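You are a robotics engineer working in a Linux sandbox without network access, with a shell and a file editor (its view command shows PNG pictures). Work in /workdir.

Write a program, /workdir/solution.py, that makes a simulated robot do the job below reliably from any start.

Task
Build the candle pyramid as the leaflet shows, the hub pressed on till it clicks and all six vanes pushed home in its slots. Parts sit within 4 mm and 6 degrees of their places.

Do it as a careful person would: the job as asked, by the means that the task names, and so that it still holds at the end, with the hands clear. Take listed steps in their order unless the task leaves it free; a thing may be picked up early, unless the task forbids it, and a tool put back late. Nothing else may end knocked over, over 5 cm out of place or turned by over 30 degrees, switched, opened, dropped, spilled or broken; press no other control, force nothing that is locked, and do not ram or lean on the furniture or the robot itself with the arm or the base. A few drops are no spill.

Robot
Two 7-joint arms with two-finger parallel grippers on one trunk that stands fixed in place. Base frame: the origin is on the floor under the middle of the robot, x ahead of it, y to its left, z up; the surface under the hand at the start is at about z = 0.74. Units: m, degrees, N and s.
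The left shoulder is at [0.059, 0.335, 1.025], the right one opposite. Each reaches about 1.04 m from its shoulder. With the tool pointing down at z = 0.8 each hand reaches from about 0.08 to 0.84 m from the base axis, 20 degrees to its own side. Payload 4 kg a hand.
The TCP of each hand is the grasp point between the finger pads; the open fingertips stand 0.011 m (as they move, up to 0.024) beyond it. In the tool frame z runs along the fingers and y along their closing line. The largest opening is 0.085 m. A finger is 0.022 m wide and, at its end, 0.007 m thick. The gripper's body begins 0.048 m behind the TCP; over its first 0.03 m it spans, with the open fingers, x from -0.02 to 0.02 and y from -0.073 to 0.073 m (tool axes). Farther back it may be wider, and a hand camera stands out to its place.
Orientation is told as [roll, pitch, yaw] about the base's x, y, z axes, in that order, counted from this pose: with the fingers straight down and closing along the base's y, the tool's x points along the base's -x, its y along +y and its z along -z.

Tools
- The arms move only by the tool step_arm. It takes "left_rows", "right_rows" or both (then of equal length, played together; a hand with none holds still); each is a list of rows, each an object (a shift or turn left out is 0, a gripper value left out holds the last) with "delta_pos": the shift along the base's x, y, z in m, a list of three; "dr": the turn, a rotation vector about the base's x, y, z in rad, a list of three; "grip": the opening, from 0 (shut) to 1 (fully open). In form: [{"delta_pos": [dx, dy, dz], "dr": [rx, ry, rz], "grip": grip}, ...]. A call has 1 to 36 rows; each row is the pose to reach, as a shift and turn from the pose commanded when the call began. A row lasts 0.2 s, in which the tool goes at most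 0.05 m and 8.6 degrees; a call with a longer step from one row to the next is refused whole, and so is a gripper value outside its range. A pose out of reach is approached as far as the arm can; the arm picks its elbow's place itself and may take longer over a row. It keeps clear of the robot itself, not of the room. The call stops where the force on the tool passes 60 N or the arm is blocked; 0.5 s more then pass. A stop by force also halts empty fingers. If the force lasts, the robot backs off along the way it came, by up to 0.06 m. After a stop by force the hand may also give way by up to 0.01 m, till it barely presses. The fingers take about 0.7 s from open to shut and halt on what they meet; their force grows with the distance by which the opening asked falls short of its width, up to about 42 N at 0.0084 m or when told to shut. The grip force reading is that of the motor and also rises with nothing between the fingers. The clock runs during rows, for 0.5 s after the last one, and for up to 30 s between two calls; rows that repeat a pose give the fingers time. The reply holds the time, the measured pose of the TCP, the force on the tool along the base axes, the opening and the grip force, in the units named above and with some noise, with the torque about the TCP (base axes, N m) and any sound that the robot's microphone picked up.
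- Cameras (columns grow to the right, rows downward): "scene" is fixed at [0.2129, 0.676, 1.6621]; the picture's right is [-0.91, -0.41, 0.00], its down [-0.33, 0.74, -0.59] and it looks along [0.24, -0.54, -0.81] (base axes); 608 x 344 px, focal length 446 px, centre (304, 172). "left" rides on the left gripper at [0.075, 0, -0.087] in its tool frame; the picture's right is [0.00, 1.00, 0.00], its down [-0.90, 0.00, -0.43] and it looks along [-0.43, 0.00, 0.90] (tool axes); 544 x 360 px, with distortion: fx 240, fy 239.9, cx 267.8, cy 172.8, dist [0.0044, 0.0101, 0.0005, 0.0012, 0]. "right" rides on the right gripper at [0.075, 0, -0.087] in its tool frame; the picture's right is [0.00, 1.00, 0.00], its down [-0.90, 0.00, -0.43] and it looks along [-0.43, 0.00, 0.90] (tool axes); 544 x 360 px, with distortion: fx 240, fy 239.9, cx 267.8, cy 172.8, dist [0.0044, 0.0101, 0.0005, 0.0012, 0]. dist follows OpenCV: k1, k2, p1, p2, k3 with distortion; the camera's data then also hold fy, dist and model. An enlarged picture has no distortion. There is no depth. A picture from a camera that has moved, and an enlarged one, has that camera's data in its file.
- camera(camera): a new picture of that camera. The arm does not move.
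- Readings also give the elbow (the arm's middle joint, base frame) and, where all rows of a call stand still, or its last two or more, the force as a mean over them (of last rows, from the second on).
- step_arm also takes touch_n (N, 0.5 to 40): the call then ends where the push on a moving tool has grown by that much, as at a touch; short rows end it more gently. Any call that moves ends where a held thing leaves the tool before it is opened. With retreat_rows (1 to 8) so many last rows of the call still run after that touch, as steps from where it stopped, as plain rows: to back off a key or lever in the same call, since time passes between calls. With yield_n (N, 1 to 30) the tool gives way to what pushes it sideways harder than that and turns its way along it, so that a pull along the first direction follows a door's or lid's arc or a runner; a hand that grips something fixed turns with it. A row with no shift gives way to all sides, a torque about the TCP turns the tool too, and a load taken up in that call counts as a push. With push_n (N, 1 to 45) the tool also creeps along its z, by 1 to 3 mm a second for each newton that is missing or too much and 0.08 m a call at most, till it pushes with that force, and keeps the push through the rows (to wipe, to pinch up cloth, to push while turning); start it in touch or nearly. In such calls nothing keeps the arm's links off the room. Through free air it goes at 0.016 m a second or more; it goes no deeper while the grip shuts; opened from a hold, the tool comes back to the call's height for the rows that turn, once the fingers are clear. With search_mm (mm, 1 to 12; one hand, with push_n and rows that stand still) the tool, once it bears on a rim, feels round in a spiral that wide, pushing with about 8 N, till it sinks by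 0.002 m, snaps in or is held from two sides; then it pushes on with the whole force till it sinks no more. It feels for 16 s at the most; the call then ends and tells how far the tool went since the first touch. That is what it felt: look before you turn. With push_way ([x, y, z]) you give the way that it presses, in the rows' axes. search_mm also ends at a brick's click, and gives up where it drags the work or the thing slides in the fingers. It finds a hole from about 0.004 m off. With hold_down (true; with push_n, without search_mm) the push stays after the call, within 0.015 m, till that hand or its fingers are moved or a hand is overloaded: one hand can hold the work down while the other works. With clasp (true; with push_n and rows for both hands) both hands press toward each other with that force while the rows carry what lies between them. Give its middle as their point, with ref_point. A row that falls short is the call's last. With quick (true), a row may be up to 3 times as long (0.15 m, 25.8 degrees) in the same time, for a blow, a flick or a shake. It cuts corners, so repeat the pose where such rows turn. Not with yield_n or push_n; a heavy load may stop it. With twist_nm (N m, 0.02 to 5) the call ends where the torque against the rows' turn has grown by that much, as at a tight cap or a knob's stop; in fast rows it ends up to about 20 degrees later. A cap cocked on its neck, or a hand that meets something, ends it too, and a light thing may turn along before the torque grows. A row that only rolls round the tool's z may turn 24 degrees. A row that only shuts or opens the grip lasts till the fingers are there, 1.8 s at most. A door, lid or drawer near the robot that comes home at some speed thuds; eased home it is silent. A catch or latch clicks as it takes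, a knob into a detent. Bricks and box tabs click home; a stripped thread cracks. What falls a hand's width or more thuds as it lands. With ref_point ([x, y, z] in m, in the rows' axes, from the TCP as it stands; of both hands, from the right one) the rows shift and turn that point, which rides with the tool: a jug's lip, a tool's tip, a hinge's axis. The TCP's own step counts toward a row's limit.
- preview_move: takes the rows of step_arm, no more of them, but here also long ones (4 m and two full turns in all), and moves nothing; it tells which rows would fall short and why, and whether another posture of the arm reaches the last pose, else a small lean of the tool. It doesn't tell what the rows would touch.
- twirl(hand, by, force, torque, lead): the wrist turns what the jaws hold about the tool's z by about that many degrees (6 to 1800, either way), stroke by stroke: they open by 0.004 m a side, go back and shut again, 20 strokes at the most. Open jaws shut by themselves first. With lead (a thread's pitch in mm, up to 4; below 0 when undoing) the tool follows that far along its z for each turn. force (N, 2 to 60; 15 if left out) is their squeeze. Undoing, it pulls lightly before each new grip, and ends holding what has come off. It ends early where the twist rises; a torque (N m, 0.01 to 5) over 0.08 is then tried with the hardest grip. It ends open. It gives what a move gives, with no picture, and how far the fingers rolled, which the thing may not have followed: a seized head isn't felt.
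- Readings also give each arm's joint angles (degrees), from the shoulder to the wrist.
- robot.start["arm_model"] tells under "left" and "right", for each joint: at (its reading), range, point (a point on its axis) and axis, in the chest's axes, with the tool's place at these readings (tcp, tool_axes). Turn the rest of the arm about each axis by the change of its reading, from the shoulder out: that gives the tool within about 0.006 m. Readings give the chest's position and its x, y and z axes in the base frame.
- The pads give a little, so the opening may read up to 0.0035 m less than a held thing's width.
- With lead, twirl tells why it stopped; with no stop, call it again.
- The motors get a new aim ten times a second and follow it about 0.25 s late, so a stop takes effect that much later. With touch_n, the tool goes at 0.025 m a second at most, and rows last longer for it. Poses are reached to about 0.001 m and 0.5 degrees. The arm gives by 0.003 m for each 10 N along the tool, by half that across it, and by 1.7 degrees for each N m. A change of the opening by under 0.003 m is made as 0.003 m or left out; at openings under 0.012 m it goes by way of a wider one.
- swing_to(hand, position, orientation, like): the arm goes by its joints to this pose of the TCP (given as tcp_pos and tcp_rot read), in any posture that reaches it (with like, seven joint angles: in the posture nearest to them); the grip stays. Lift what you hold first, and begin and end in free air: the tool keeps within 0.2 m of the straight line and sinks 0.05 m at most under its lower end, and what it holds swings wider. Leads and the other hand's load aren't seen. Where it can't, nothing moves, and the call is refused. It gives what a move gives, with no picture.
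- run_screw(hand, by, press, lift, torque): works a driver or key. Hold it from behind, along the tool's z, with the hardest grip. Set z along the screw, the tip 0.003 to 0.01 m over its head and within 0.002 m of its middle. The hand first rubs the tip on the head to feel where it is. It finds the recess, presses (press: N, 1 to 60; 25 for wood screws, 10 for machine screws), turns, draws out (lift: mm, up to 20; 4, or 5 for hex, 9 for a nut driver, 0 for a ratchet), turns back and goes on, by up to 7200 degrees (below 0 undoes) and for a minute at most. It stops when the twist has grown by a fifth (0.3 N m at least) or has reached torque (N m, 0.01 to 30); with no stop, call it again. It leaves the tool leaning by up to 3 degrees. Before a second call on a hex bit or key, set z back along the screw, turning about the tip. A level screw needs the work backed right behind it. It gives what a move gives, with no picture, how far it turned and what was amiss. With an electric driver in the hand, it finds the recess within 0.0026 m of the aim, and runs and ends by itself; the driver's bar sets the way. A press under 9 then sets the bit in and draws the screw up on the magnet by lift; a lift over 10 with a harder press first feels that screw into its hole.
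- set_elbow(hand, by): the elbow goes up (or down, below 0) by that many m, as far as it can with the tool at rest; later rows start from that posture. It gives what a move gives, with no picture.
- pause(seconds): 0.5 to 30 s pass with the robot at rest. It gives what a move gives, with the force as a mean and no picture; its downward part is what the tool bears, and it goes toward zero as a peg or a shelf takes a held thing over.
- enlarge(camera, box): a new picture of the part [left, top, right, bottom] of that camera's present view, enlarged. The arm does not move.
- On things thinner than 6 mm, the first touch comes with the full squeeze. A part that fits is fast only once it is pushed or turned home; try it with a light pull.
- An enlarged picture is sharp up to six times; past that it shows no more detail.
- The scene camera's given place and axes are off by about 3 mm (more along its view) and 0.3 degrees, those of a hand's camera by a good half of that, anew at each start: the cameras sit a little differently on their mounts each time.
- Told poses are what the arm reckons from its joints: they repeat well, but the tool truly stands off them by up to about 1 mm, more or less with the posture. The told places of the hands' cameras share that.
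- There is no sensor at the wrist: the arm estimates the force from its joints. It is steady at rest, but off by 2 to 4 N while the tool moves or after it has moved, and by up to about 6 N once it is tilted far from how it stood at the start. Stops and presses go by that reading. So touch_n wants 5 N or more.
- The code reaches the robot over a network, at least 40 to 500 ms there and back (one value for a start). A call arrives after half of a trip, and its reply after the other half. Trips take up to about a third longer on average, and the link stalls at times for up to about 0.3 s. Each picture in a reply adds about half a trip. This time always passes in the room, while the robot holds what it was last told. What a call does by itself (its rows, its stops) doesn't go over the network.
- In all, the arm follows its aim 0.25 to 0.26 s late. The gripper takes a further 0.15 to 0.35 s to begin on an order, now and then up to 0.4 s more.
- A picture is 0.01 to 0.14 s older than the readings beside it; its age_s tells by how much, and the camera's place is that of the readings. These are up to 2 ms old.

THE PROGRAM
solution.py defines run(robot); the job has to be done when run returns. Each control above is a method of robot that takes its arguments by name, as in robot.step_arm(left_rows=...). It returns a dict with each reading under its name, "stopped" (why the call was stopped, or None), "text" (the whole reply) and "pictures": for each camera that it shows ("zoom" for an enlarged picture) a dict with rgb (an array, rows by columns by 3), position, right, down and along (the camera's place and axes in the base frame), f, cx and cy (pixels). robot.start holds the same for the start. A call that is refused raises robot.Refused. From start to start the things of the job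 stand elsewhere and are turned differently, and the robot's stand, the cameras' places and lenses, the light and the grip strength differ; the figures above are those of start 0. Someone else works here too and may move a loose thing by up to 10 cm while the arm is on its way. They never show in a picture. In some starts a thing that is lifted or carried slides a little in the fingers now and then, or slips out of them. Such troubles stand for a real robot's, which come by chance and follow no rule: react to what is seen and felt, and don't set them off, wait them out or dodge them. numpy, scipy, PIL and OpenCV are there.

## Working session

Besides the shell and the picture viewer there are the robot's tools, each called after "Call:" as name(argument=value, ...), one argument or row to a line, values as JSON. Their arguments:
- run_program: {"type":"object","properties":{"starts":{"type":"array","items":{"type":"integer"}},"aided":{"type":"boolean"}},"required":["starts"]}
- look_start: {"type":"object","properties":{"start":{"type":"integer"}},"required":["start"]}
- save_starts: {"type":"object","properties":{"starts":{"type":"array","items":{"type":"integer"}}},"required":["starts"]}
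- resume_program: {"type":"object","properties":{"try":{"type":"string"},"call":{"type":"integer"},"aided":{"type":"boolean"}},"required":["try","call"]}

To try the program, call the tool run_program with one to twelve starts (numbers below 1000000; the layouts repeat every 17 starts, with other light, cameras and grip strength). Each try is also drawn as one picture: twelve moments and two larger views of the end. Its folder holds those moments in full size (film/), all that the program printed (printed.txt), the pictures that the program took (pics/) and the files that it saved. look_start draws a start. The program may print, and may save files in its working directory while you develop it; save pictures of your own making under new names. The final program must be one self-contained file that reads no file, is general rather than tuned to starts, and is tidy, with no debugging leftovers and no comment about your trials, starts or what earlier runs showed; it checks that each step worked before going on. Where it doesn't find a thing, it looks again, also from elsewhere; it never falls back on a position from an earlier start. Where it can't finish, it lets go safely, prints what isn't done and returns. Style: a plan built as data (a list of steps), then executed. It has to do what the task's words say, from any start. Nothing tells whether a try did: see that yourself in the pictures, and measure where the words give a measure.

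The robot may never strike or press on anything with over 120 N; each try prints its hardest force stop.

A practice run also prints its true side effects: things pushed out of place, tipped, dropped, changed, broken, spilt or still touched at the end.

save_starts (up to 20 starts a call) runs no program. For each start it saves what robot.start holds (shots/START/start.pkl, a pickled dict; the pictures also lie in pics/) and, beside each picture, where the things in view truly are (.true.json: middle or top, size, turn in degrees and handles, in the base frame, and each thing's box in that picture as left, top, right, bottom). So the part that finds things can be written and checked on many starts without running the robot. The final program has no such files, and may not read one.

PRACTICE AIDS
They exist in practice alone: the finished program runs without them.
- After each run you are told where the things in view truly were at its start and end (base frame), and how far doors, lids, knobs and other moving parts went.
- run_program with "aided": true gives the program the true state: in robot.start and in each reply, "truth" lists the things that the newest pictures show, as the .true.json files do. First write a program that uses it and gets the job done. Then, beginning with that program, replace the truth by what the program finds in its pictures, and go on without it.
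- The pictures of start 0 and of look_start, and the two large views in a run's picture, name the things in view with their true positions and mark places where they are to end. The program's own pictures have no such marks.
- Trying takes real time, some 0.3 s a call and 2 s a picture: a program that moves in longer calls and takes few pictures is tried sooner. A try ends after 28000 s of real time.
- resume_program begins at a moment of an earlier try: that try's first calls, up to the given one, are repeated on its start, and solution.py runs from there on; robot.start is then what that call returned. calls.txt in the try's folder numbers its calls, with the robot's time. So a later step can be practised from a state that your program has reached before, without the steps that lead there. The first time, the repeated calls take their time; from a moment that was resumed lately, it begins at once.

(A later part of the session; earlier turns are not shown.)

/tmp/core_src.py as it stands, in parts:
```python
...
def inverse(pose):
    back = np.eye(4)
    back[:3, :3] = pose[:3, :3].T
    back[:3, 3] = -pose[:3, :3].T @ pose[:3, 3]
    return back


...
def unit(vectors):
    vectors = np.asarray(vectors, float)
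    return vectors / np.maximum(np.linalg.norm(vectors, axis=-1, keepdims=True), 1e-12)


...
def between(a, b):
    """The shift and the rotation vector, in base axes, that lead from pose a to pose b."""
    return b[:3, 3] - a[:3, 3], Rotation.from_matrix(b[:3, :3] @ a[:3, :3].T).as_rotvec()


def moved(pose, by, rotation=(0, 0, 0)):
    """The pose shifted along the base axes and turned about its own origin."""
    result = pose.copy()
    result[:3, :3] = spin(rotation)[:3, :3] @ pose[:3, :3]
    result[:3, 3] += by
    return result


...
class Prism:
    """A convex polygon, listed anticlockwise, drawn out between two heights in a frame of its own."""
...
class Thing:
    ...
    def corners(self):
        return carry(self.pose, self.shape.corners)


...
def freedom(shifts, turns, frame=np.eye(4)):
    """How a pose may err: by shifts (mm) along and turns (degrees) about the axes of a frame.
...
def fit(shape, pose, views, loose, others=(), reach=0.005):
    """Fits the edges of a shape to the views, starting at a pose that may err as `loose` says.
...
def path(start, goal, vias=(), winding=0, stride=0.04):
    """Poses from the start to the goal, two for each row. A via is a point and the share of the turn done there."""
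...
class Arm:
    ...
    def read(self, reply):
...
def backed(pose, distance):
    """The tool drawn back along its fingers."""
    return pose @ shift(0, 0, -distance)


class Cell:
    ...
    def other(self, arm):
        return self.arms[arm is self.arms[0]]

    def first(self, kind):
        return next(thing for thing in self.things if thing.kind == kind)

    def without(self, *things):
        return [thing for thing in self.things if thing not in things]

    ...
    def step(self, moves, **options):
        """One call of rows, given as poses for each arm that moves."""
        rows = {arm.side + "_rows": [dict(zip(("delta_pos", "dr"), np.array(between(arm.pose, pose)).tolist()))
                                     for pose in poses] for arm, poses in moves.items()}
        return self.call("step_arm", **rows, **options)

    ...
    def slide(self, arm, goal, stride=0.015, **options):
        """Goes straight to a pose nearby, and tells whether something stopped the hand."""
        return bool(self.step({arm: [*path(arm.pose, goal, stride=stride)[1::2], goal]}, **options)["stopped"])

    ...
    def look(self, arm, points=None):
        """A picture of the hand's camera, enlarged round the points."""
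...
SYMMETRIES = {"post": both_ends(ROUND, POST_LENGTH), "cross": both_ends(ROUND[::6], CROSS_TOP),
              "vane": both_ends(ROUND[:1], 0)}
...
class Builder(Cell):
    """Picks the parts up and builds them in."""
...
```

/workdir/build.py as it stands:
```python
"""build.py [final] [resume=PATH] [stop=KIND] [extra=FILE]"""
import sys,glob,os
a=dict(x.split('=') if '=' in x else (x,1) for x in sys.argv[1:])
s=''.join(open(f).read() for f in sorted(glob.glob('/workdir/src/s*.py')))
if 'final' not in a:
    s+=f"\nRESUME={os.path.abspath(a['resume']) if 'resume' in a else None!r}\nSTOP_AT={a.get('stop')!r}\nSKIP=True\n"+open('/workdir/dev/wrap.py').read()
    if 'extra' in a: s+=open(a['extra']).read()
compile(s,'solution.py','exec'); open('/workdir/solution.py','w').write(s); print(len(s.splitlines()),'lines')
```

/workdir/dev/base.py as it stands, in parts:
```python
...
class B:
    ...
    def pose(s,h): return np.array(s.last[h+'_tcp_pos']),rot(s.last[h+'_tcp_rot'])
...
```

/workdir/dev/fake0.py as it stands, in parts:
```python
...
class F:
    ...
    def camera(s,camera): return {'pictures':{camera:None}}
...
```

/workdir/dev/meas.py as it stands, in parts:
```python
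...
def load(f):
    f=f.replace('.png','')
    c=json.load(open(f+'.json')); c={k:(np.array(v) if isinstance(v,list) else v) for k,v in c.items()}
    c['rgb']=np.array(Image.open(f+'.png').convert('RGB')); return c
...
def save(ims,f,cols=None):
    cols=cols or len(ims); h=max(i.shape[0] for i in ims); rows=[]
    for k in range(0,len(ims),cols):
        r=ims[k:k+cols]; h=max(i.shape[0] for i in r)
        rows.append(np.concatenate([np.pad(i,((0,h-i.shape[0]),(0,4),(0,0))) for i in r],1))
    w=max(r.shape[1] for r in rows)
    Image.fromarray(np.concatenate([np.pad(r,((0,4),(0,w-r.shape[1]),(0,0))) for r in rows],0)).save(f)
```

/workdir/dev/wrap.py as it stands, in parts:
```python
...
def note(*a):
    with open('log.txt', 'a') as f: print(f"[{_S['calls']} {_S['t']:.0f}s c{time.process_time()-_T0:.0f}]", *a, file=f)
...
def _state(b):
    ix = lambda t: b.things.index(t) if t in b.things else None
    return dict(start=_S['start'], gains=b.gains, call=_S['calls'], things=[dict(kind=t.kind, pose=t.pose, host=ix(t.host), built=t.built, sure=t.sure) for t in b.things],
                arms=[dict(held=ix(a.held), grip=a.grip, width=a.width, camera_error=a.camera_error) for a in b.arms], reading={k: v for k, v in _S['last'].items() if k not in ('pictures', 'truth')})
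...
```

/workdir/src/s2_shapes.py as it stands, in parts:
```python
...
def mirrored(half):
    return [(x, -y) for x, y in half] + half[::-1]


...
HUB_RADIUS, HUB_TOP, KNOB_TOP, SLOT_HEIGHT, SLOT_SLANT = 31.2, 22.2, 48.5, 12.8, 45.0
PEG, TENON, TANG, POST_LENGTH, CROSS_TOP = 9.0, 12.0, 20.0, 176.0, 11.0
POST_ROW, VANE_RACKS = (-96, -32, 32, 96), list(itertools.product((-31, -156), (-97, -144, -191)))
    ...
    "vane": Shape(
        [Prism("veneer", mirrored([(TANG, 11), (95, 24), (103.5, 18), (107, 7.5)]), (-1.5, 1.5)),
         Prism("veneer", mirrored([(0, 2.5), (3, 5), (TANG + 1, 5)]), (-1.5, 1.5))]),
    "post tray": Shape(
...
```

```bash
cd /workdir && python3 - <<'E'
import json,glob
for f in sorted(glob.glob('shots/[0-3]/pics/*right.true.json'))[:3]:
    d=json.load(open(f)); 
    for t in (d if isinstance(d,list) else d.get('things',[])):
        if 'vane' in str(t.get('name','')): print({k:v for k,v in t.items() if k!='box'})
E
python3 - <<'E'
import pickle,numpy as np
st=pickle.load(open('/workdir/runs/014_start0/state_346.pkl','rb'))
print(st['start']['arm_model']['left']['range'])
print({k:v for k,v in st['reading'].items() if k!='text'})
E
cat dev/refine.py dev/r3.py; cat dev/r2.py | head -14
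```

```text
{'name': 'pyramid vane', 'centre': [0.449, -0.182, 0.771], 'size': [0.107, 0.048, 0.003], 'yaw': -91.0, 'tilt': 90, 'foot_top_z': [0.739, 0.804]}
{'name': 'pyramid vane', 'centre': [0.446, -0.307, 0.771], 'size': [0.107, 0.048, 0.003], 'yaw': -91.0, 'tilt': 90, 'foot_top_z': [0.739, 0.804]}
{'name': 'pyramid vane', 'centre': [0.402, -0.181, 0.771], 'size': [0.107, 0.048, 0.003], 'yaw': -91.0, 'tilt': 90, 'foot_top_z': [0.739, 0.804]}
{'name': 'pyramid vane', 'centre': [0.359, -0.24, 0.771], 'size': [0.107, 0.048, 0.003], 'yaw': -81.0, 'tilt': 90, 'foot_top_z': [0.739, 0.804]}
{'name': 'pyramid vane', 'centre': [0.379, -0.363, 0.771], 'size': [0.107, 0.048, 0.003], 'yaw': -81.0, 'tilt': 90, 'foot_top_z': [0.739, 0.804]}
{'name': 'pyramid vane', 'centre': [0.313, -0.247, 0.771], 'size': [0.107, 0.048, 0.003], 'yaw': -81.0, 'tilt': 90, 'foot_top_z': [0.739, 0.804]}
{'name': 'pyramid vane', 'centre': [0.421, -0.161, 0.771], 'size': [0.107, 0.048, 0.003], 'yaw': -92.0, 'tilt': 90, 'foot_top_z': [0.739, 0.804]}
{'name': 'pyramid vane', 'centre': [0.416, -0.286, 0.771], 'size': [0.107, 0.048, 0.003], 'yaw': -92.0, 'tilt': 90, 'foot_top_z': [0.739, 0.804]}
{'name': 'pyramid vane', 'centre': [0.374, -0.159, 0.771], 'size': [0.107, 0.048, 0.003], 'yaw': -92.0, 'tilt': 90, 'foot_top_z': [0.739, 0.804]}
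[[-175.0, 175.0], [-126.0, 126.0], [-175.0, 175.0], [2.0, 145.0], [-175.0, 175.0], [-117.0, 117.0], [-175.0, 175.0]]
{'stopped': None, 'time': 700.2, 'left_tcp_pos': [0.395, 0.0401, 0.9947], 'left_tcp_rot': [-0.2, 0.4, -18.7], 'left_ft_force': [0.1, 0.5, 0.8], 'left_torque': [0.02, -0.08, 0.0], 'left_gripper_width': 0.018, 'left_grasp_force': 41.9, 'left_joint angles': [11.0, 27.6, -45.0, 89.0, 19.8, 72.1, 139.7], 'left_elbow': [0.2491, 0.3009, 1.4002], 'right_tcp_pos': [0.3701, -0.0765, 0.9731], 'right_tcp_rot': [-49.6, 18.2, -128.9], 'right_ft_force': [0.1, -1.9, 0.0], 'right_torque': [0.1, -0.05, 0.02], 'right_gripper_width': 0.0031, 'right_grasp_force': 36.6, 'right_joint angles': [-18.4, 39.7, -39.9, 99.2, -26.3, 69.4, 55.2], 'right_elbow': [0.31, -0.4201, 1.3511], 'chest position': [-0.0001, 0.0001, 1.0249], 'chest axes': [[1.0, 0.0, 0.0], [0.0, 1.0, 0.0], [0.0, 0.0, 1.0]], 'arm_model': {'left': {'at': [-5.38, 16.27, -38.18, 87.94, 10.23, 79.27, 146.41], 'range': [[-175.0, 175.0], [-126.0, 126.0], [-175.0, 175.0], [2.0, 145.0], [-175.0, 175.0], [-117.0, 117.0], [-175.0, 175.0]], 'point': [[0.06, 0.33, -0.1284], [0.0595, 0.3354, 0.0], [0.1176, 0.3472, 0.202], [0.173, 0.3474, 0.405], [0.3403, 0.2288, 0.3674], [0.4269, 0.1711, 0.3478], [0.427, 0.1711, 0.1803]], 'axis': [[0.0, 0.0, -1.0], [-0.0937, 0.9956, 0.0], [0.2789, 0.0262, 0.96], [0.5171, 0.8382, -0.1732], [0.8187, -0.5434, -0.1856], [0.5532, 0.833, 0.0014], [0.0013, 0.0008, -1.0]], 'slides': [False, False, False, False, False, False, False], 'tcp': [0.4272, 0.1712, 0.0383], 'tool_axes': [[-1.0, -0.0001, -0.0013], [-0.0001, 1.0, 0.0008], [0.0013, 0.0008, -1.0]]}, 'right': {'at': [-10.61, 17.87, -46.67, 86.02, 13.04, 81.65, 143.43], 'range': [[-175.0, 175.0], [-126.0, 126.0], [-175.0, 175.0], [2.0, 145.0], [-175.0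, 175.0], [-117.0, 117.0], [-175.0, 175.0]], 'point': [[0.06, -0.33, -0.1284], [0.059, -0.3353, 0.0], [0.1213, -0.3534, 0.2002], [0.1812, -0.3602, 0.4019], [0.3434, -0.2323, 0.3733], [0.4275, -0.1697, 0.358], [0.4275, -0.1694, 0.1906]], 'axis': [[0.0, 0.0, 1.0], [0.1841, 0.9829, 0.0], [-0.3016, 0.0565, -0.9517], [-0.5541, 0.8019, 0.2232], [-0.7949, -0.5894, 0.144], [-0.5956, 0.8033, 0.0], [-0.001, -0.0007, 1.0]], 'slides': [False, False, False, False, False, False, False], 'tcp': [0.4277, -0.1693, 0.0485], 'tool_axes': [[-1.0, 0.0003, -0.001], [0.0003, 1.0, 0.0007], [0.001, 0.0007, -1.0]]}}, "left joints allow a turn about the tool's z of": [80.0, -360.0], "right joints allow a turn about the tool's z of": [260.0, -210.0], 'left_mean force': [0.06, 0.29, 0.9], 'right_mean force': [-0.84, -2.47, 0.46], '1.00 times; it has an f, cx and cy of its own': '', '2.06 times; it has an f, cx and cy of its own': '', '2.24 times; it has an f, cx and cy of its own': '', '2.09 times; it has an f, cx and cy of its own': '', '2.07 times; it has an f, cx and cy of its own': '', '2.05 times; it has an f, cx and cy of its own': '', '1.77 times; it has an f, cx and cy of its own': '', '2.51 times; it has an f, cx and cy of its own': '', '1.29 times; it has an f, cx and cy of its own': '', 'stopped in row 11 (left hand)': "the force on the tool changed by as much as was asked; the commanded pose now lies on the row's line, as far along as the tool got", '1.27 times; it has an f, cx and cy of its own': '', '2.45 times; it has an f, cx and cy of its own': '', '2.80 times; it has an f, cx and cy of its own': '', '1.82 times; it has an f, cx and cy of its own': '', '3.44 times; it has an f, cx and cy of its own': '', '4.32 times; it has an f, cx and cy of its own': '', '3.09 times; it has an f,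 cx and cy of its own': '', '2.66 times; it has an f, cx and cy of its own': '', '3.94 times; it has an f, cx and cy of its own': '', '1.71 times; it has an f, cx and cy of its own': '', '1.91 times; it has an f, cx and cy of its own': '', '3.70 times; it has an f, cx and cy of its own': '', '3.23 times; it has an f, cx and cy of its own': '', '5.04 times; it has an f, cx and cy of its own': '', '2.44 times; it has an f, cx and cy of its own': '', '2.33 times; it has an f, cx and cy of its own': '', '4.97 times; it has an f, cx and cy of its own': '', '3.55 times; it has an f, cx and cy of its own': '', '1.37 times; it has an f, cx and cy of its own': '', 'stopped in row 9 (left hand)': "the force on the tool changed by as much as was asked; the commanded pose now lies on the row's line, as far along as the tool got", '1.38 times; it has an f, cx and cy of its own': '', 'stopped in row 8 (left hand)': "the force on the tool changed by as much as was asked; the commanded pose now lies on the row's line, as far along as the tool got", '3.48 times; it has an f, cx and cy of its own': '', '3.58 times; it has an f, cx and cy of its own': '', '1.35 times; it has an f, cx and cy of its own': '', '2.72 times; it has an f, cx and cy of its own': '', 'stopped in row 9 (right hand)': "the force on the tool changed by as much as was asked; the commanded pose now lies on the row's line, as far along as the tool got", '1.16 times; it has an f, cx and cy of its own': '', '2.00 times; it has an f, cx and cy of its own': '', '4.35 times; it has an f, cx and cy of its own': '', '4.31 times; it has an f, cx and cy of its own': '', '4.37 times; it has an f, cx and cy of its own': '', 'stopped in row 10 (left hand)': "the force on the tool changed by as much as was asked; the commanded pose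 now lies on the row's line, as far along as the tool got", '2.11 times; it has an f, cx and cy of its own': '', '4.16 times; it has an f, cx and cy of its own': '', '1.81 times; it has an f, cx and cy of its own': '', '3.20 times; it has an f, cx and cy of its own': '', '1.48 times; it has an f, cx and cy of its own': '', '2.28 times; it has an f, cx and cy of its own': '', '1.89 times; it has an f, cx and cy of its own': '', '2.49 times; it has an f, cx and cy of its own': '', '2.55 times; it has an f, cx and cy of its own': '', '3.62 times; it has an f, cx and cy of its own': '', 'stopped in row 10 (right hand)': "the force on the tool changed by as much as was asked; the commanded pose now lies on the row's line, as far along as the tool got", 'heard': 'snap', '2.58 times; it has an f, cx and cy of its own': '', '3.29 times; it has an f, cx and cy of its own': '', '3.35 times; it has an f, cx and cy of its own': '', '2.76 times; it has an f, cx and cy of its own': '', '1.19 times; it has an f, cx and cy of its own': '', '1.57 times; it has an f, cx and cy of its own': '', '1.20 times; it has an f, cx and cy of its own': '', '1.63 times; it has an f, cx and cy of its own': '', '1.67 times; it has an f, cx and cy of its own': ''}
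"""generic shape-parameter refinement: residual = distance of image edge points to model edges (finite differences by nearest neighbour)"""
from lib import *
from scipy.spatial import cKDTree
def slopes_for(mk,par,names,pose,view,scan,eps=0.05):
    eye=carry(inverse(pose),view.camera[:3,3]); out=[]
    for sh in mk(par,names,eps):
        P,T=sh.edges(eye,0.0002); P=carry(pose,P); T=T@pose[:3,:3].T
        d,i=cKDTree(P).query(scan.points); dv=P[i]-scan.points
        t=T[i]; dv=dv-np.sum(dv*t,1)[:,None]*t
        g=np.sum(dv*scan.normals,1)/eps
        out.append(np.where((np.linalg.norm(dv,axis=1)<4e-3*eps),g,0))
    return np.array(out).T   # m per mm
def refine(make,par,names,sets,iters=4,reach=0.002,prior=1.5,verbose=True):
    """sets: list of dict(pose, views, loose(fn), others)"""
    par=dict(par); start=dict(par)
    for it in range(iters):
        shape=make(par); eps=0.1
        alts=[make({**par,n:par[n]+eps}) for n in names]
        H=np.eye(len(names))/prior**2; g=np.array([start[n]-par[n] for n in names])/prior**2; Q=[]
        for S in sets:
            loose=S['loose'](S['pose'])
            m=fit(shape,S['pose'],S['views'],loose,S.get('others',()),reach=S.get('reach',0.003) if it==0 else 0.002); S['pose']=m.pose; Q.append(m.quality)
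            scans=[Scan(v,shape,m.pose,S.get('others',()),reach) for v in S['views']]
            A=np.concatenate([slopes_for(lambda *a:alts,par,names,m.pose,v,s,eps) for v,s in zip(S['views'],scans) if len(s.step)])
            pts=np.concatenate([s.points for s in scans]); nr=np.concatenate([s.normals for s in scans])
            B=np.c_[nr,np.cross(pts,nr)]@loose
            mi,w,wd=edge_equations(scans,B,np.zeros(B.shape[1]),reach*(0.45 if it<iters/2 else 0.2))
            w=w/wd**2*min(1,200/len(w))
            BB=(B.T*w)@B+np.eye(B.shape[1]); AB=(A.T*w)@B
            H+=(A.T*w)@A-AB@np.linalg.solve(BB,AB.T); g+=A.T@(w*mi)-AB@np.linalg.solve(BB,B.T@(w*mi))
        d=np.linalg.solve(H,g)*1.3
        for n,x in zip(names,d): par[n]+=x
        if verbose: print(it,'q',round(np.mean(Q),3),' '.join(f'{n}={par[n]:.2f}' for n in names),flush=True)
    print('sd',' '.join(f'{n}={x:.2f}' for n,x in zip(names,np.sqrt(np.diag(np.linalg.inv(H))))))
    return par
from r2 import *
def hub(p):
    return Shape([Lathe("maple", [(0, p['R']-p['c']),(p['c'],p['R']), (p['H']-p['c'], p['R']), (p['H'], p['R']-p['c'])],bores=[(0,p['mouth'])]),
         Lathe("red", [(p['H'], p['kr']), (p['k1'], p['kr']), (p['k2'], p['r2']), (p['top'], p['r3'])], smooth=(round(p['k1'],3), round(p['k2'],3), round(p['top'],3)))],
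        [block("slot", (-0.1, 0.1), (-p['sw'], p['sw']), (-p['st'], p['st']), slot(k,p)@shift(-0.0002)) for k in range(6)])
par=dict(R=31.2,H=22.5,c=1,mouth=4.2,kr=8.8,k1=39,k2=45,r2=5.5,top=49,r3=1.5,sh=14,sl=45,sw=5.3,st=1.6)
S=sets_of('hub',['012_start0']); sh=hub(par)
lo=lambda T:freedom([3,3,3],[3,3,3],T)
S[0]['pose']=upright(.5712,-.1553,.7545,-30)
for s in S: s['pose']=fit_turned('hub',s['pose'],s['views'],lo,[],0.006).pose if 0 else s['pose']
def ext(n,pose_guess):
    v=pview(load(f'/workdir/runs/006_start0/pics/{n}_zoom')); best=None
    for dz in (-.004,0,.004):
      for yaw in range(0,60,6):
        T=pose_guess(v)@shift(0,0,dz)@turn('z',yaw); m=fit(sh,T,[v],freedom([6,6,6],[5,5,5],T),(),0.010)
        if not best or m.quality>best.quality: best=m
    print(n,best.quality,show(best.pose)); return dict(pose=best.pose,views=[v],loose=lo,others=[],reach=0.003)
calls=open('/workdir/runs/006_start0/calls.txt').read().splitlines()
def at(u,v_,d,below=None):
    def g(v):
        r=np.r_[(np.array([u,v_])-v.centre)/v.f,1]; P=carry(v.camera,r*v.f*0.0626/d)
        if below is None: return upright(P[0],P[1],P[2]-0.011)
        T=v.camera@turn('x',90-below); T[:3,3]=P; return T@shift(0,0,-0.011)
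    return g
S+=[ext('077',at(262,205,362)),ext('090',at(272,178,326,12)),ext('094',at(272,170,332,35))]
v=pview(load('/workdir/runs/006_start0/pics/091_zoom')); S[-2]['views'].append(v)
par=refine(hub,par,list(par),S,iters=8,reach=0.002); sh=hub(par)
for s in S: print(show(s['pose']))
save([draw(v,[(sh,s['pose'])],s['others']) for s in S for v in s['views']],'/workdir/pics/m.png',3)
from refine import *
from ov import *
def slot(k,p): return turn("z", 60 * k) @ shift(p['R'] * MM, 0, p['sh'] * MM) @ turn("x", p['sl'])
def hub(p):
    return Shape([Lathe("maple", [(0, p['R']), (p['H'], p['R'])]),
         Lathe("red", [(p['H'], p['kr']), (p['k1'], p['kr']), (p['k2'], p['r2']), (p['top'], p['r3'])], smooth=(round(p['k1'],3), round(p['k2'],3), round(p['top'],3)))],
        [block("slot", (-0.1, 0.1), (-p['sw'], p['sw']), (-p['st'], p['st']), slot(k,p)) for k in range(6)])
def sets_of(kind,runs,lo=lambda T:freedom([2,2,1.5],[2,2,3],T),minq=0.3):
    S=[]
    for run in runs:
        run='/workdir/runs/'+run
        for f in fits(run):
            if f['kind']==kind and f['q']>minq and len(f['views'])<=2: S.append(dict(pose=f['pose'],views=views_of(run,f),loose=lo,others=others_of(f),reach=0.005))
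    return S
```

```bash
cd /workdir && python3 - <<'E'
s=open('src/s2_shapes.py').read()
s=s.replace("PEG, TENON, TANG, POST_LENGTH, CROSS_TOP = 9.0, 12.0, 20.0, 176.0, 11.0","PEG, TENON, TANG, POST_LENGTH, CROSS_TOP = 9.0, 12.0, 21.0, 176.0, 11.0")
s=s.replace('''[Prism("veneer", mirrored([(TANG, 11), (95, 24), (103.5, 18), (107, 7.5)]), (-1.5, 1.5)),
         Prism("veneer", mirrored([(0, 2.5), (3, 5), (TANG + 1, 5)]), (-1.5, 1.5))]),''','''[Prism("veneer", mirrored([(TANG, 11), (96, 24), (104, 17.5), (107, 8)]), (-1.5, 1.5)),
         Prism("veneer", mirrored([(0, 3.2), (3.3, 5.1), (TANG + 1, 5.1)]), (-1.4, 1.4))]),''')
open('src/s2_shapes.py','w').write(s)
E
cat > dev/x3.py <<'E'

def mark(b): pickle.dump(_state(b), open(f"state_{_S['calls']}.pkl", 'wb'))
def vane_try(self, step):
    note('===== STEP vane'); hub = self.first('hub')
    arm = next(a for a in self.arms if a.held); holder = self.other(arm); vane = arm.held
    seat = min((s @ own for s in step.seats for own in SYMMETRIES['vane']), key=lambda s: np.linalg.norm(hub.pose @ s - vane.pose))
    G = {}
    def both(tag):
        views = [self.look(a, np.r_[hub.corners(), vane.corners()]) for a in (arm, holder)]
        lv, lh = freedom([2.5, 1, 2.5], [1.5, 4, 2], backed(arm.pose, -0.012)), freedom([1.5, 1.5, 1], [1, 1, 2], hub.pose)
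        mv = fit(vane.shape, vane.pose, views, lv, self.without(vane), 0.005); mh = fit(hub.shape, hub.pose, views, lh, self.without(hub), 0.005)
        vane.pose, hub.pose = mv.pose, mh.pose
        rel = inverse(hub.pose @ seat) @ vane.pose; note(tag, 'joint rel', rel[:3, 3] * 1000, np.degrees(between(np.eye(4), rel)[1]))
        W, g = np.zeros((3, 3)), np.zeros(3)
        for v in views:
            a = fit(vane.shape, vane.pose, [v], freedom([1] * 3, [0.2] * 3, vane.pose), self.without(vane), 0.002)
            b = fit(hub.shape, hub.pose, [v], freedom([1] * 3, [0.2] * 3, hub.pose), self.without(hub), 0.002)
            o = a.pose[:3, 3] - (b.pose @ seat)[:3, 3]; s = unit(v.camera[:3, 3] - vane.pose[:3, 3]); w = np.eye(3) - 0.99 * np.outer(s, s)
            W += w; g += w @ o; note(tag, v.side, (hub.pose @ seat)[:3, :3].T @ o * 1000, 'sight', (hub.pose @ seat)[:3, :3].T @ s)
        o = np.linalg.solve(W, g); vane.pose[:3, 3] = (hub.pose @ seat)[:3, 3] + o; note(tag, 'fused', (hub.pose @ seat)[:3, :3].T @ o * 1000)
        arm.grip = inverse(arm.pose) @ vane.pose; G['hub'] = inverse(holder.pose) @ hub.pose
    both('start')
    out = (hub.pose @ seat)[:3, 0]
    self.slide(arm, moved(hub.pose @ seat @ inverse(arm.grip), out * 0.023)); both('near')
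    home, hub0 = holder.pose.copy(), hub.pose.copy(); R = (hub0 @ seat)[:3, :3]
    def tell(tag, r):
        hub.pose = holder.pose @ G['hub']; rel = inverse(hub.pose @ seat) @ vane.pose
        note(tag, 'rel', rel[:3, 3] * 1000, np.degrees(between(np.eye(4), rel)[1]), 'F', R.T @ arm.force, 'Fh', R.T @ holder.force, 'hub', R.T @ (hub.pose - hub0)[:3, 3] * 1000, r.get('heard'), (r['stopped'] or '')[:30])
        return rel[0, 3]
    tool = hub.pose @ seat @ inverse(arm.grip)
    r = self.step({arm: [*path(arm.pose, tool, stride=0.002)[1::2], tool]}, touch_n=6); x = tell('touch', r); both('touch'); mark(self)
    for k in range(16):
        goal = moved(hub0 @ seat @ inverse(arm.grip), out * (x - 0.002))
        r = self.step({arm: [goal] * 3, holder: [home] * 3}); x = tell('push', r)
        if (R.T @ arm.force)[0] > 45 or r['stopped']: break
    both('pushed'); mark(self)
    raise SystemExit
Builder.carry_out = vane_try
E
python3 build.py resume=runs/014_start0/state_346.pkl extra=dev/x3.py; cat dev/lg.sh
```

```text
1697 lines
#!/bin/bash
# lg.sh RUN [from-pattern] : condensed log
grep -v '\] \. ' /workdir/runs/$1/log.txt | grep -v '^  ' | grep -v '^$' | sed -n "/${2:-===== STEP}/,\$p" | sed -E 's/ c[0-9]+\]/]/; s/views \[[0-9, ]*\] //; s/ +/ /g; s/\[ /[/g' | cut -c1-${3:-150}
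```

Call:
resume_program(
  try="014_start0",
  call=346,
)

```text
start 0: the program ran to its end; ended at 727 s after 26 calls; force stops 0; side effects: advent hub is still touched; advent vane1 is still touched; picture: runs/015_start0/film.png
truly, at the start (base frame, m): pyramid base middle [0.395, 0.041, 0.758], turned -4.0 degrees; pyramid turntable middle [0.536, 0.46, 0.844], turned 172.0 degrees; skep figure middle [0.509, 0.291, 0.777], turned -65.0 degrees; apple tree figure middle [0.647, 0.342, 0.773], turned -171.0 degrees; turned post middle [0.446, 0.411, 0.844], turned -89.0 degrees; beeswax candle middle [0.361, 0.409, 0.79], turned -89.0 degrees; turned post middle [0.448, 0.347, 0.844], turned -89.0 degrees; beeswax candle middle [0.363, 0.345, 0.79], turned -89.0 degrees; turned post middle [0.449, 0.283, 0.844], turned -89.0 degrees; beeswax candle middle [0.364, 0.281, 0.79], turned -89.0 degrees; turned post middle [0.45, 0.219, 0.844], turned -89.0 degrees; beeswax candle middle [0.365, 0.217, 0.79], turned -89.0 degrees; pyramid cross middle [0.545, -0.286, 0.77], turned -91.0 degrees; pyramid vane middle [0.449, -0.182, 0.771], turned -91.0 degrees; pyramid vane middle [0.446, -0.307, 0.771], turned -91.0 degrees; pyramid vane middle [0.402, -0.181, 0.771], turned -91.0 degrees
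truly, at the end (base frame, m): pyramid base middle [0.395, 0.041, 0.758], turned -4.0 degrees; pyramid turntable middle [0.396, 0.041, 0.862], turned -170.0 degrees; skep figure middle [0.366, 0.036, 0.805], turned 169.0 degrees; apple tree figure middle [0.425, 0.047, 0.816], turned -32.0 degrees; turned post middle [0.328, 0.046, 0.845], turned -64.0 degrees; beeswax candle middle [0.453, -0.025, 0.793], turned -138.0 degrees; turned post middle [0.391, -0.026, 0.845], turned -153.0 degrees; beeswax candle middle [0.337, 0.109, 0.793], turned -93.0 degrees; turned post middle [0.463, 0.037, 0.845], turned -50.0 degrees; beeswax candle middle [0.33, -0.017, 0.793], turned 132.0 degrees; turned post middle [0.4, 0.109, 0.845], turned -64.0 degrees; beeswax candle middle [0.462, 0.099, 0.793], turned -34.0 degrees; pyramid cross middle [0.396, 0.041, 0.926], turned -94.0 degrees; pyramid vane middle [0.449, -0.182, 0.771], turned -91.0 degrees; pyramid vane middle [0.374, -0.027, 0.961], turned -107.0 degrees; pyramid vane middle [0.402, -0.181, 0.771], turned -91.0 degrees
```

```bash
cd /workdir && dev/lg.sh 015_start0 "===== STEP" 190 | grep -v '\] fit '
```

```text
[346 0s] ===== STEP vane
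[348 0s] start joint rel [24.99 -3.18 0.18] [-0.49 -0.85 0.59]
[348 0s] start right [24.99 -4.28 0.04] sight [0.39 0.92 -0.02]
[348 0s] start left [24.62 -2.63 0.54] sight [-0.25 0.24 0.94]
[348 0s] start fused [25.16 -2.97 -0.1 ]
[351 702s] near joint rel [23.14 0.19 0.21] [-0.38 -0.05 -0.35]
[351 702s] near right [23.46 -0.75 0.04] sight [0.4 0.91 -0.02]
[351 702s] near left [22.63 0.6 0.63] sight [-0.24 0.22 0.95]
[351 702s] near fused [23.32 0.19 -0.13]
[352 705s] touch rel [20.29 0.31 -0.47] [-0.16 -0.05 -0.07] F [1.38 1.08 1.19] Fh [-0.66 1.31 -0.17] hub [-1.96 0.14 -0.15] None stopped in row 5 (right hand):
[354 705s] touch joint rel [20.09 0.68 0.06] [-0.38 0.91 -0.09]
[354 705s] touch right [20.71 -0.69 -0.42] sight [0.4 0.92 -0.02]
[354 705s] touch left [19.72 0.96 0.71] sight [-0.22 0.22 0.95]
[354 705s] touch fused [20.57 0.39 -0.59]
[355 707s] push rel [20.28 0.6 -0.45] [0.05 0.36 0.17] F [4.49 2.02 0.56] Fh [-3.42 0.31 0.09] hub [-0.92 -0.59 0.12] None 
[356 708s] push rel [20.45 0.56 -0.23] [0.16 0.11 0.38] F [7.38 1.67 -0.07] Fh [-5.83 0.03 1.21] hub [-1.01 -0.43 -0.05] None 
[357 710s] push rel [20.26 0.46 -0.35] [0.08 0.29 0.11] F [10.1 1.86 -0.38] Fh [-7.32 0.27 1.39] hub [-1.04 -0.53 0.05] None 
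[358 711s] push rel [19.66 0.22 -0.39] [0.08 0.22 0.04] F [11.53 2.57 -1.22] Fh [-8.8 0.51 1.57] hub [-1.07 -0.68 0.21] None 
[359 712s] push rel [19.4 0.24 -0.26] [0.23 0.39 0.39] F [12.83 1.07 -2.13] Fh [-10.05 -0.17 2.8 ] hub [-1.13 -0.38 -0.09] None 
[360 714s] push rel [19.23 0.24 -0.14] [-0.05 0.49 -0.1 ] F [13.2 0.63 -1.4 ] Fh [-11.98 0.11 2.93] hub [-0.86 -0.34 -0.13] None 
[361 715s] push rel [19.1 0.01 -0.17] [-0.2 0.25 0.23] F [15.57 0.87 -1.35] Fh [-13.78 0.37 2.66] hub [-1.02 -0.39 -0.08] None 
[362 716s] push rel [18.63 0.03 -0.3 ] [0.17 0.38 0.25] F [17.06 1.13 -1.03] Fh [-15.23 0.78 2.25] hub [-0.81 -0.32 -0.15] None 
[363 717s] push rel [18.28 -0.23 -0.19] [0. 0.32 0.03] F [18.63 -0.41 -0.76] Fh [-16.21 1.34 2.67] hub [-1.07 -0.53 0.06] None 
[364 719s] push rel [12.43 -0.99 -0.65] [-0.45 0.28 0.58] F [13.89 -2.62 -1.7 ] Fh [-13.38 1.51 1.39] hub [2.41 0.21 -0.1 ] None 
[365 720s] push rel [11.35 -0.7 -0.4 ] [-0.12 0.72 -0.05] F [15.98 -2.2 -2.24] Fh [-14.55 2.32 1.71] hub [0.21 -0.1 0.07] None 
[366 721s] push rel [9.77 -0.58 -0.69] [0.09 0.26 -0.1 ] F [17.37 -2.35 -1.38] Fh [-15.28 3.16 2.14] hub [0.12 -0.06 0.3 ] None 
[367 722s] push rel [9.24 -0.49 -0.67] [0.11 0.15 0.1 ] F [18.38 -3.39 -2.6 ] Fh [-17.05 4.13 2.29] hub [-0.95 0.57 0.37] None 
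[368 724s] push rel [8.9 0.3 -0.4] [0.13 0.24 0.1 ] F [19.67 -2.98 -1.59] Fh [-18.67 5.63 3.19] hub [-0.95 -0.53 0.05] None 
[369 725s] push rel [8.78 0.89 -0.31] [0.05 0.22 0.03] F [21.44 -3.46 -1.24] Fh [-19.3 5.56 3.11] hub [-1.08 -0.48 0.01] None 
[370 726s] push rel [8.43 0.94 -0.24] [0.11 0.35 0.04] F [23.03 -2.13 -2.13] Fh [-20.51 5.42 3.67] hub [-0.66 -0.66 0.19] None 
[372 726s] pushed joint rel [8.58 -0.84 -0.44] [-0.04 -0.7 1.24]
[372 726s] pushed right [8.92 -1.55 -0.69] sight [0.39 0.92 -0. ]
[372 726s] pushed left [8.17 -0.56 -0.08] sight [-0.14 0.23 0.96]
[372 726s] pushed fused [8.7 -0.93 -0.78]
[372 726s] END
```

```bash
cd /workdir && ls runs/015_start0/pics | head -30; cat mont.py; cat dev/ov.py; ls pics | head -50
```

```text
395_zoom.json
395_zoom.png
396_zoom.json
396_zoom.png
397_zoom.json
397_zoom.png
400_zoom.json
400_zoom.png
401_zoom.json
401_zoom.png
403_zoom.json
403_zoom.png
404_zoom.json
404_zoom.png
421_zoom.json
421_zoom.png
422_zoom.json
422_zoom.png
import sys
from PIL import Image
def mont(files,out,cols=2,scale=1):
    ims=[Image.open(f).convert('RGB') for f in files]
    w=max(i.width for i in ims);h=max(i.height for i in ims)
    rows=(len(ims)+cols-1)//cols
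    W=Image.new('RGB',(w*cols,h*rows))
    for i,m in enumerate(ims): W.paste(m,((i%cols)*w,(i//cols)*h))
    if scale!=1: W=W.resize((int(W.width*scale),int(W.height*scale)),Image.LANCZOS)
    W.save(out)
if __name__=='__main__':
    mont(sys.argv[4:],sys.argv[1],int(sys.argv[2]),float(sys.argv[3]))
"""ov.py RUN [calls or kinds...]: overlays of logged fits -> pics/m.png"""
from lib import *
from PIL import Image
_ix={}
def pic_of(run,d):
    if run not in _ix:
        F=sorted(glob.glob(run+'/pics/*_zoom.json'),key=lambda f:int(os.path.basename(f).split('_')[0])); J=[json.load(open(f)) for f in F]
        _ix[run]=F,np.array([[*(np.array(j['position'])*1e4),j['f'],j['cx'],j['cy']] for j in J])
    F,A=_ix[run]; k=np.abs(A-[*(d['told'][:3,3]*1e4),d['f'],*(d['centre']+.5)]).sum(1).argmin()
    return np.array(Image.open(F[k][:-4]+'png').convert('RGB'))
def views_of(run,f):
    out=[]
    for d in f['views']:
        rgb=pic_of(run,d)
        T=d['told']; v=View(dict(rgb=rgb,position=T[:3,3],right=T[:3,0],down=T[:3,1],along=T[:3,2],f=d['f'],cx=d['centre'][0]+.5,cy=d['centre'][1]+.5),d['side'],np.eye(4),d['tool'],d['opening']); v.camera=d['camera']; v.n=d['n']; out.append(v)
    return out
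def fits(run): return pickle.load(open(run+'/fits.pkl','rb'))
def others_of(f): return [Thing(k,p) for k,p in f['others']]
if __name__=='__main__':
    run='/workdir/runs/'+sys.argv[1]; ims=[]; cols=3
    for f in fits(run):
        if (str(f['call']) in sys.argv[2:] or f['kind'] in sys.argv[2:]) and len(f['views'])<=4:
            for v in views_of(run,f):
                im=draw(v,[(SHAPES[f['kind']],f['pose'])],others_of(f)); cv2.putText(im,f"{v.n} {f['kind']} {f['q']:.2f}",(4,16),0,0.55,(255,255,255),2); ims.append(im)
    save(ims[:16],'/workdir/pics/m.png',3 if len(ims)<10 else 4)
m.png
m2.png
sc0.png
sc1.png
sc2.png
```

```bash
cd /workdir && python3 mont.py pics/m.png 2 1 runs/015_start0/pics/{403,404,421,422}_zoom.png; ls runs/002_start0/pics 2>/dev/null | head -20
```

```text
(no output)
```

View /workdir/pics/m.png

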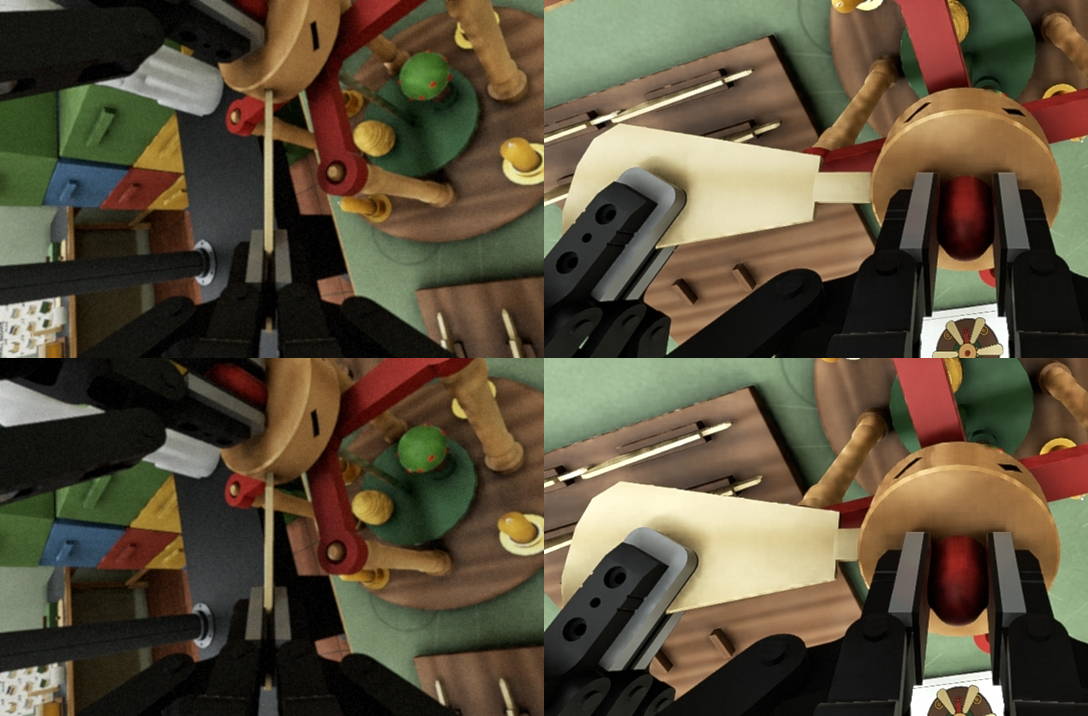

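```bash
cd /workdir && ls runs | head -12; for r in 002_start0 003_start0; do ls runs/$r/pics | grep png | tr '\n' ' '; echo; done; grep -n -i "enlarge" runs/003_start0/calls.txt | head -12 | cut -c1-120
```

```text
002_start6
003_start0
004_start0
005_start2
005_start3
005_start4
005_start6
005_start7
005_start8
006_start0
007_start1
007_start10

000_left.png 000_right.png 000_scene.png 002_left.png 003_zoom.png 004_zoom.png 005_zoom.png 006_zoom.png 010_left.png 011_zoom.png 013_left.png 014_zoom.png 015_zoom.png 016_zoom.png 020_right.png 021_zoom.png 022_zoom.png 023_zoom.png 024_zoom.png 027_right.png 028_zoom.png 029_zoom.png 031_right.png 032_zoom.png 
3:3 2.9 s enlarge
4:4 3.2 s enlarge
5:5 3.4 s enlarge
6:6 3.6 s enlarge
10:10 8.7 s enlarge
13:13 10.8 s enlarge
14:14 11.1 s enlarge
15:15 11.3 s enlarge
19:19 15.1 s enlarge
20:20 15.3 s enlarge
21:21 15.5 s enlarge
22:22 15.7 s enlargels: cannot access 'runs/002_start0/pics': No such file or directory
```

```bash
cd /workdir && python3 - <<'E'
s=open('dev/x3.py').read()
a=s.index("    both('start')"); b=s.index("    home, hub0")
s=s[:a]+"    both('start'); out = (hub.pose @ seat)[:3, 0]\n"+s[b:]
a=s.index("    tool = hub.pose @ seat @ inverse(arm.grip)\n    r ="); b=s.index("    for k in range(16)")
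s=s[:a]+"    x = tell('now', {'stopped': None})\n"+s[b:]
s=s.replace("x - 0.002","x - 0.003").replace("range(16)","range(14)").replace("> 45","> 47")
open('dev/x4.py','w').write(s)
E
python3 build.py resume=runs/015_start0/state_372.pkl extra=dev/x4.py
```

```text
1694 lines
```

Call:
resume_program(
  try="015_start0",
  call=372,
)

```text
start 0: the program ran to its end; ended at 746 s after 18 calls; force stops 0; side effects: advent hub is still touched; advent vane1 is still touched; picture: runs/016_start0/film.png
truly, at the start (base frame, m): pyramid base middle [0.395, 0.041, 0.758], turned -4.0 degrees; pyramid turntable middle [0.536, 0.46, 0.844], turned 172.0 degrees; skep figure middle [0.509, 0.291, 0.777], turned -65.0 degrees; apple tree figure middle [0.647, 0.342, 0.773], turned -171.0 degrees; turned post middle [0.446, 0.411, 0.844], turned -89.0 degrees; beeswax candle middle [0.361, 0.409, 0.79], turned -89.0 degrees; turned post middle [0.448, 0.347, 0.844], turned -89.0 degrees; beeswax candle middle [0.363, 0.345, 0.79], turned -89.0 degrees; turned post middle [0.449, 0.283, 0.844], turned -89.0 degrees; beeswax candle middle [0.364, 0.281, 0.79], turned -89.0 degrees; turned post middle [0.45, 0.219, 0.844], turned -89.0 degrees; beeswax candle middle [0.365, 0.217, 0.79], turned -89.0 degrees; pyramid cross middle [0.545, -0.286, 0.77], turned -91.0 degrees; pyramid vane middle [0.449, -0.182, 0.771], turned -91.0 degrees; pyramid vane middle [0.446, -0.307, 0.771], turned -91.0 degrees; pyramid vane middle [0.402, -0.181, 0.771], turned -91.0 degrees
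truly, at the end (base frame, m): pyramid base middle [0.395, 0.041, 0.758], turned -4.0 degrees; pyramid turntable middle [0.396, 0.042, 0.862], turned -167.0 degrees; skep figure middle [0.367, 0.035, 0.805], turned 172.0 degrees; apple tree figure middle [0.425, 0.049, 0.815], turned -29.0 degrees; turned post middle [0.328, 0.046, 0.845], turned -64.0 degrees; beeswax candle middle [0.453, -0.025, 0.793], turned -138.0 degrees; turned post middle [0.391, -0.026, 0.845], turned -153.0 degrees; beeswax candle middle [0.336, 0.109, 0.793], turned -93.0 degrees; turned post middle [0.463, 0.037, 0.845], turned -50.0 degrees; beeswax candle middle [0.33, -0.017, 0.793], turned 132.0 degrees; turned post middle [0.4, 0.109, 0.845], turned -64.0 degrees; beeswax candle middle [0.462, 0.1, 0.793], turned -34.0 degrees; pyramid cross middle [0.396, 0.041, 0.925], turned -94.0 degrees; pyramid vane middle [0.449, -0.182, 0.771], turned -91.0 degrees; pyramid vane middle [0.377, -0.022, 0.961], turned -107.0 degrees; pyramid vane middle [0.402, -0.181, 0.771], turned -91.0 degrees
```

```bash
cd /workdir && dev/lg.sh 016_start0 "===== STEP" 190 | grep -v '\] fit ' | grep -v ' right \| left '; python3 mont.py pics/m.png 2 1 runs/003_start0/pics/{004,005}_zoom.png $(ls runs/016_start0/pics/*zoom.png | tail -2)
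```

```text
[372 0s] ===== STEP vane
[374 0s] start joint rel [8.66 -0.83 -0.41] [-0.02 -0.8 1.26]
[374 0s] start fused [8.62 -0.92 -0.6 ]
[374 0s] now rel [8.62 -0.92 -0.6 ] [-0.02 -0.8 1.26] F [23.03 -2.18 -2.07] Fh [-20.5 5.46 3.61] hub [-0. -0. 0.] None 
[375 729s] push rel [7.67 1.52 -0.55] [0.13 -0.04 -0.02] F [25.49 -0.51 -3.01] Fh [-21.87 5.35 4.42] hub [-0.76 -0.18 0.17] None 
[376 730s] push rel [7.22 1.63 -1. ] [0.27 -0.25 -0.23] F [29.86 2.05 -2.43] Fh [-25.02 4.83 5.77] hub [-1.29 -0.19 0.18] None 
[377 731s] push rel [6.45 1.33 -1.02] [0.25 -0.48 -0.23] F [31.56 4.12 -0.68] Fh [-26.74 4.71 6.44] hub [-1.37 -0.24 0.24] None 
[378 732s] push rel [4.77 0.55 -1.12] [-0.1 0.03 0.2 ] F [31.35 3.52 -1.78] Fh [-28.26 5.01 6.98] hub [-0.66 -0.31 0.17] None 
[379 734s] push rel [3.65 0.04 -1.15] [-0.04 0.26 0.53] F [31.82 6.14 -0.71] Fh [-27.87 4.04 8.66] hub [-0.7 -0.32 0.18] None 
[380 735s] push rel [1.98 -0.55 -1.1 ] [0.31 0.21 0.82] F [32.71 5.19 -1.03] Fh [-28.43 3.3 10.1 ] hub [-0.18 -0.5 0.22] None 
[381 736s] push rel [-0.59 -0.8 -1.05] [0.17 -0.04 -0.01] F [33.46 5.98 -2.95] Fh [-27.86 3.36 9.9 ] hub [0.45 -0.32 0.18] None 
[382 738s] push rel [-2.08 -1.08 -1.13] [0.34 -0.13 0.11] F [31.93 6.48 -1.76] Fh [-27.64 3.27 9.85] hub [0.12 0.03 -0.17] None 
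[383 739s] push rel [-3.77 -1.21 -0.77] [0.1 -0.12 0.25] F [32.44 4.24 -3.19] Fh [-26.82 2.86 7.44] hub [-0.14 -0.21 0.07] None 
[384 740s] push rel [-5.79 -1.07 -0.66] [0.21 -0.06 -0.09] F [33.03 4.35 -2.31] Fh [-27.25 2.01 8.42] hub [-0.01 -0.03 -0.11] None 
[385 741s] push rel [-7.98 -1.35 -0.74] [0.13 -0.11 0.05] F [32. 3.29 -0.97] Fh [-26.83 2.56 7.59] hub [0.33 0.17 -0.31] None 
[386 743s] push rel [-9.59 -1.66 -0.59] [0.14 -0.12 0.25] F [32.6 3.92 -0.47] Fh [-26.73 2.88 7.42] hub [0.13 0.17 -0.31] None 
[387 744s] push rel [-11.59 -1.17 -1.13] [0.3 0.18 0.33] F [33.33 2.66 -1.75] Fh [-26.97 3.28 6.74] hub [-0.31 0.04 -0.18] None 
[388 745s] push rel [-11.96 -1.28 -0.97] [0.29 0.04 0.46] F [32.49 2.84 -2.08] Fh [-26.51 3. 7.59] hub [-0.36 -0.17 -0.26] None 
[390 745s] pushed joint rel [-12.12 -1.67 -1.06] [0.79 -0.94 -0.44]
[390 745s] pushed fused [-11.63 -2.24 -1.67]
[390 745s] END
```

View /workdir/pics/m.png

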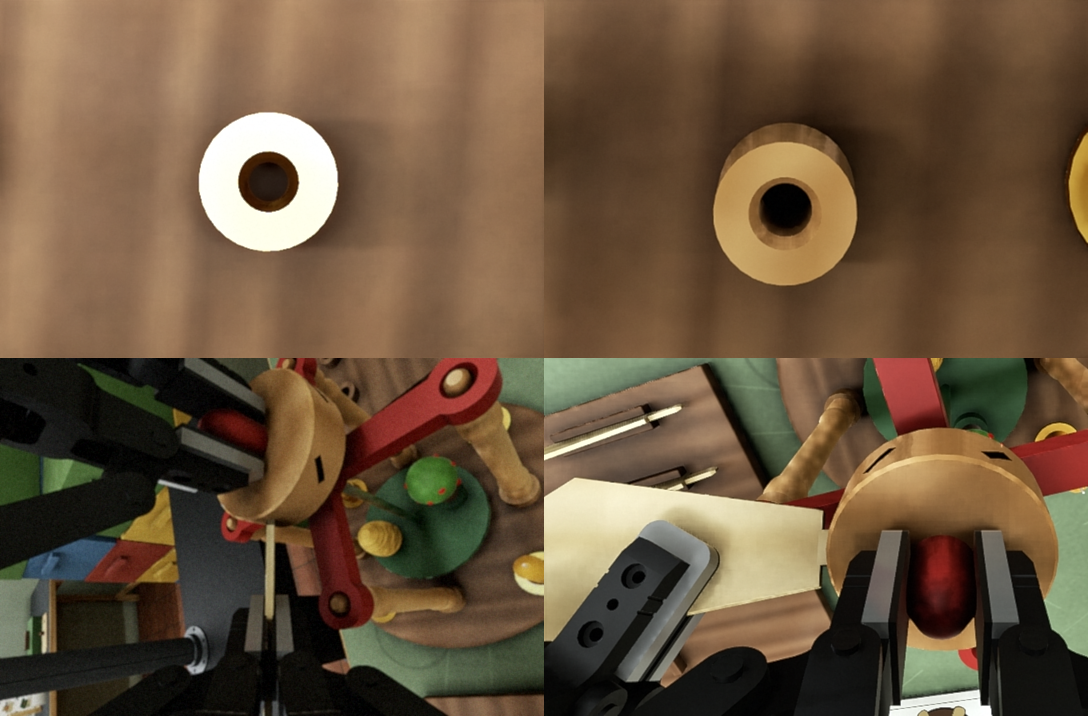

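```bash
cd /workdir && python3 - <<'E'
from PIL import Image
im=Image.open('runs/016_start0/film.png'); print(im.size)
w,h=im.size
im.crop((0,int(h*0.55),w,h)).save('pics/m2.png')
E
python3 mont.py pics/m.png 3 0.7 $(ls runs/002_start6/pics/*zoom.png | head -6); ls runs/002_start6/pics/*zoom.png | wc -l
```

```text
(1280, 1000)
7
```

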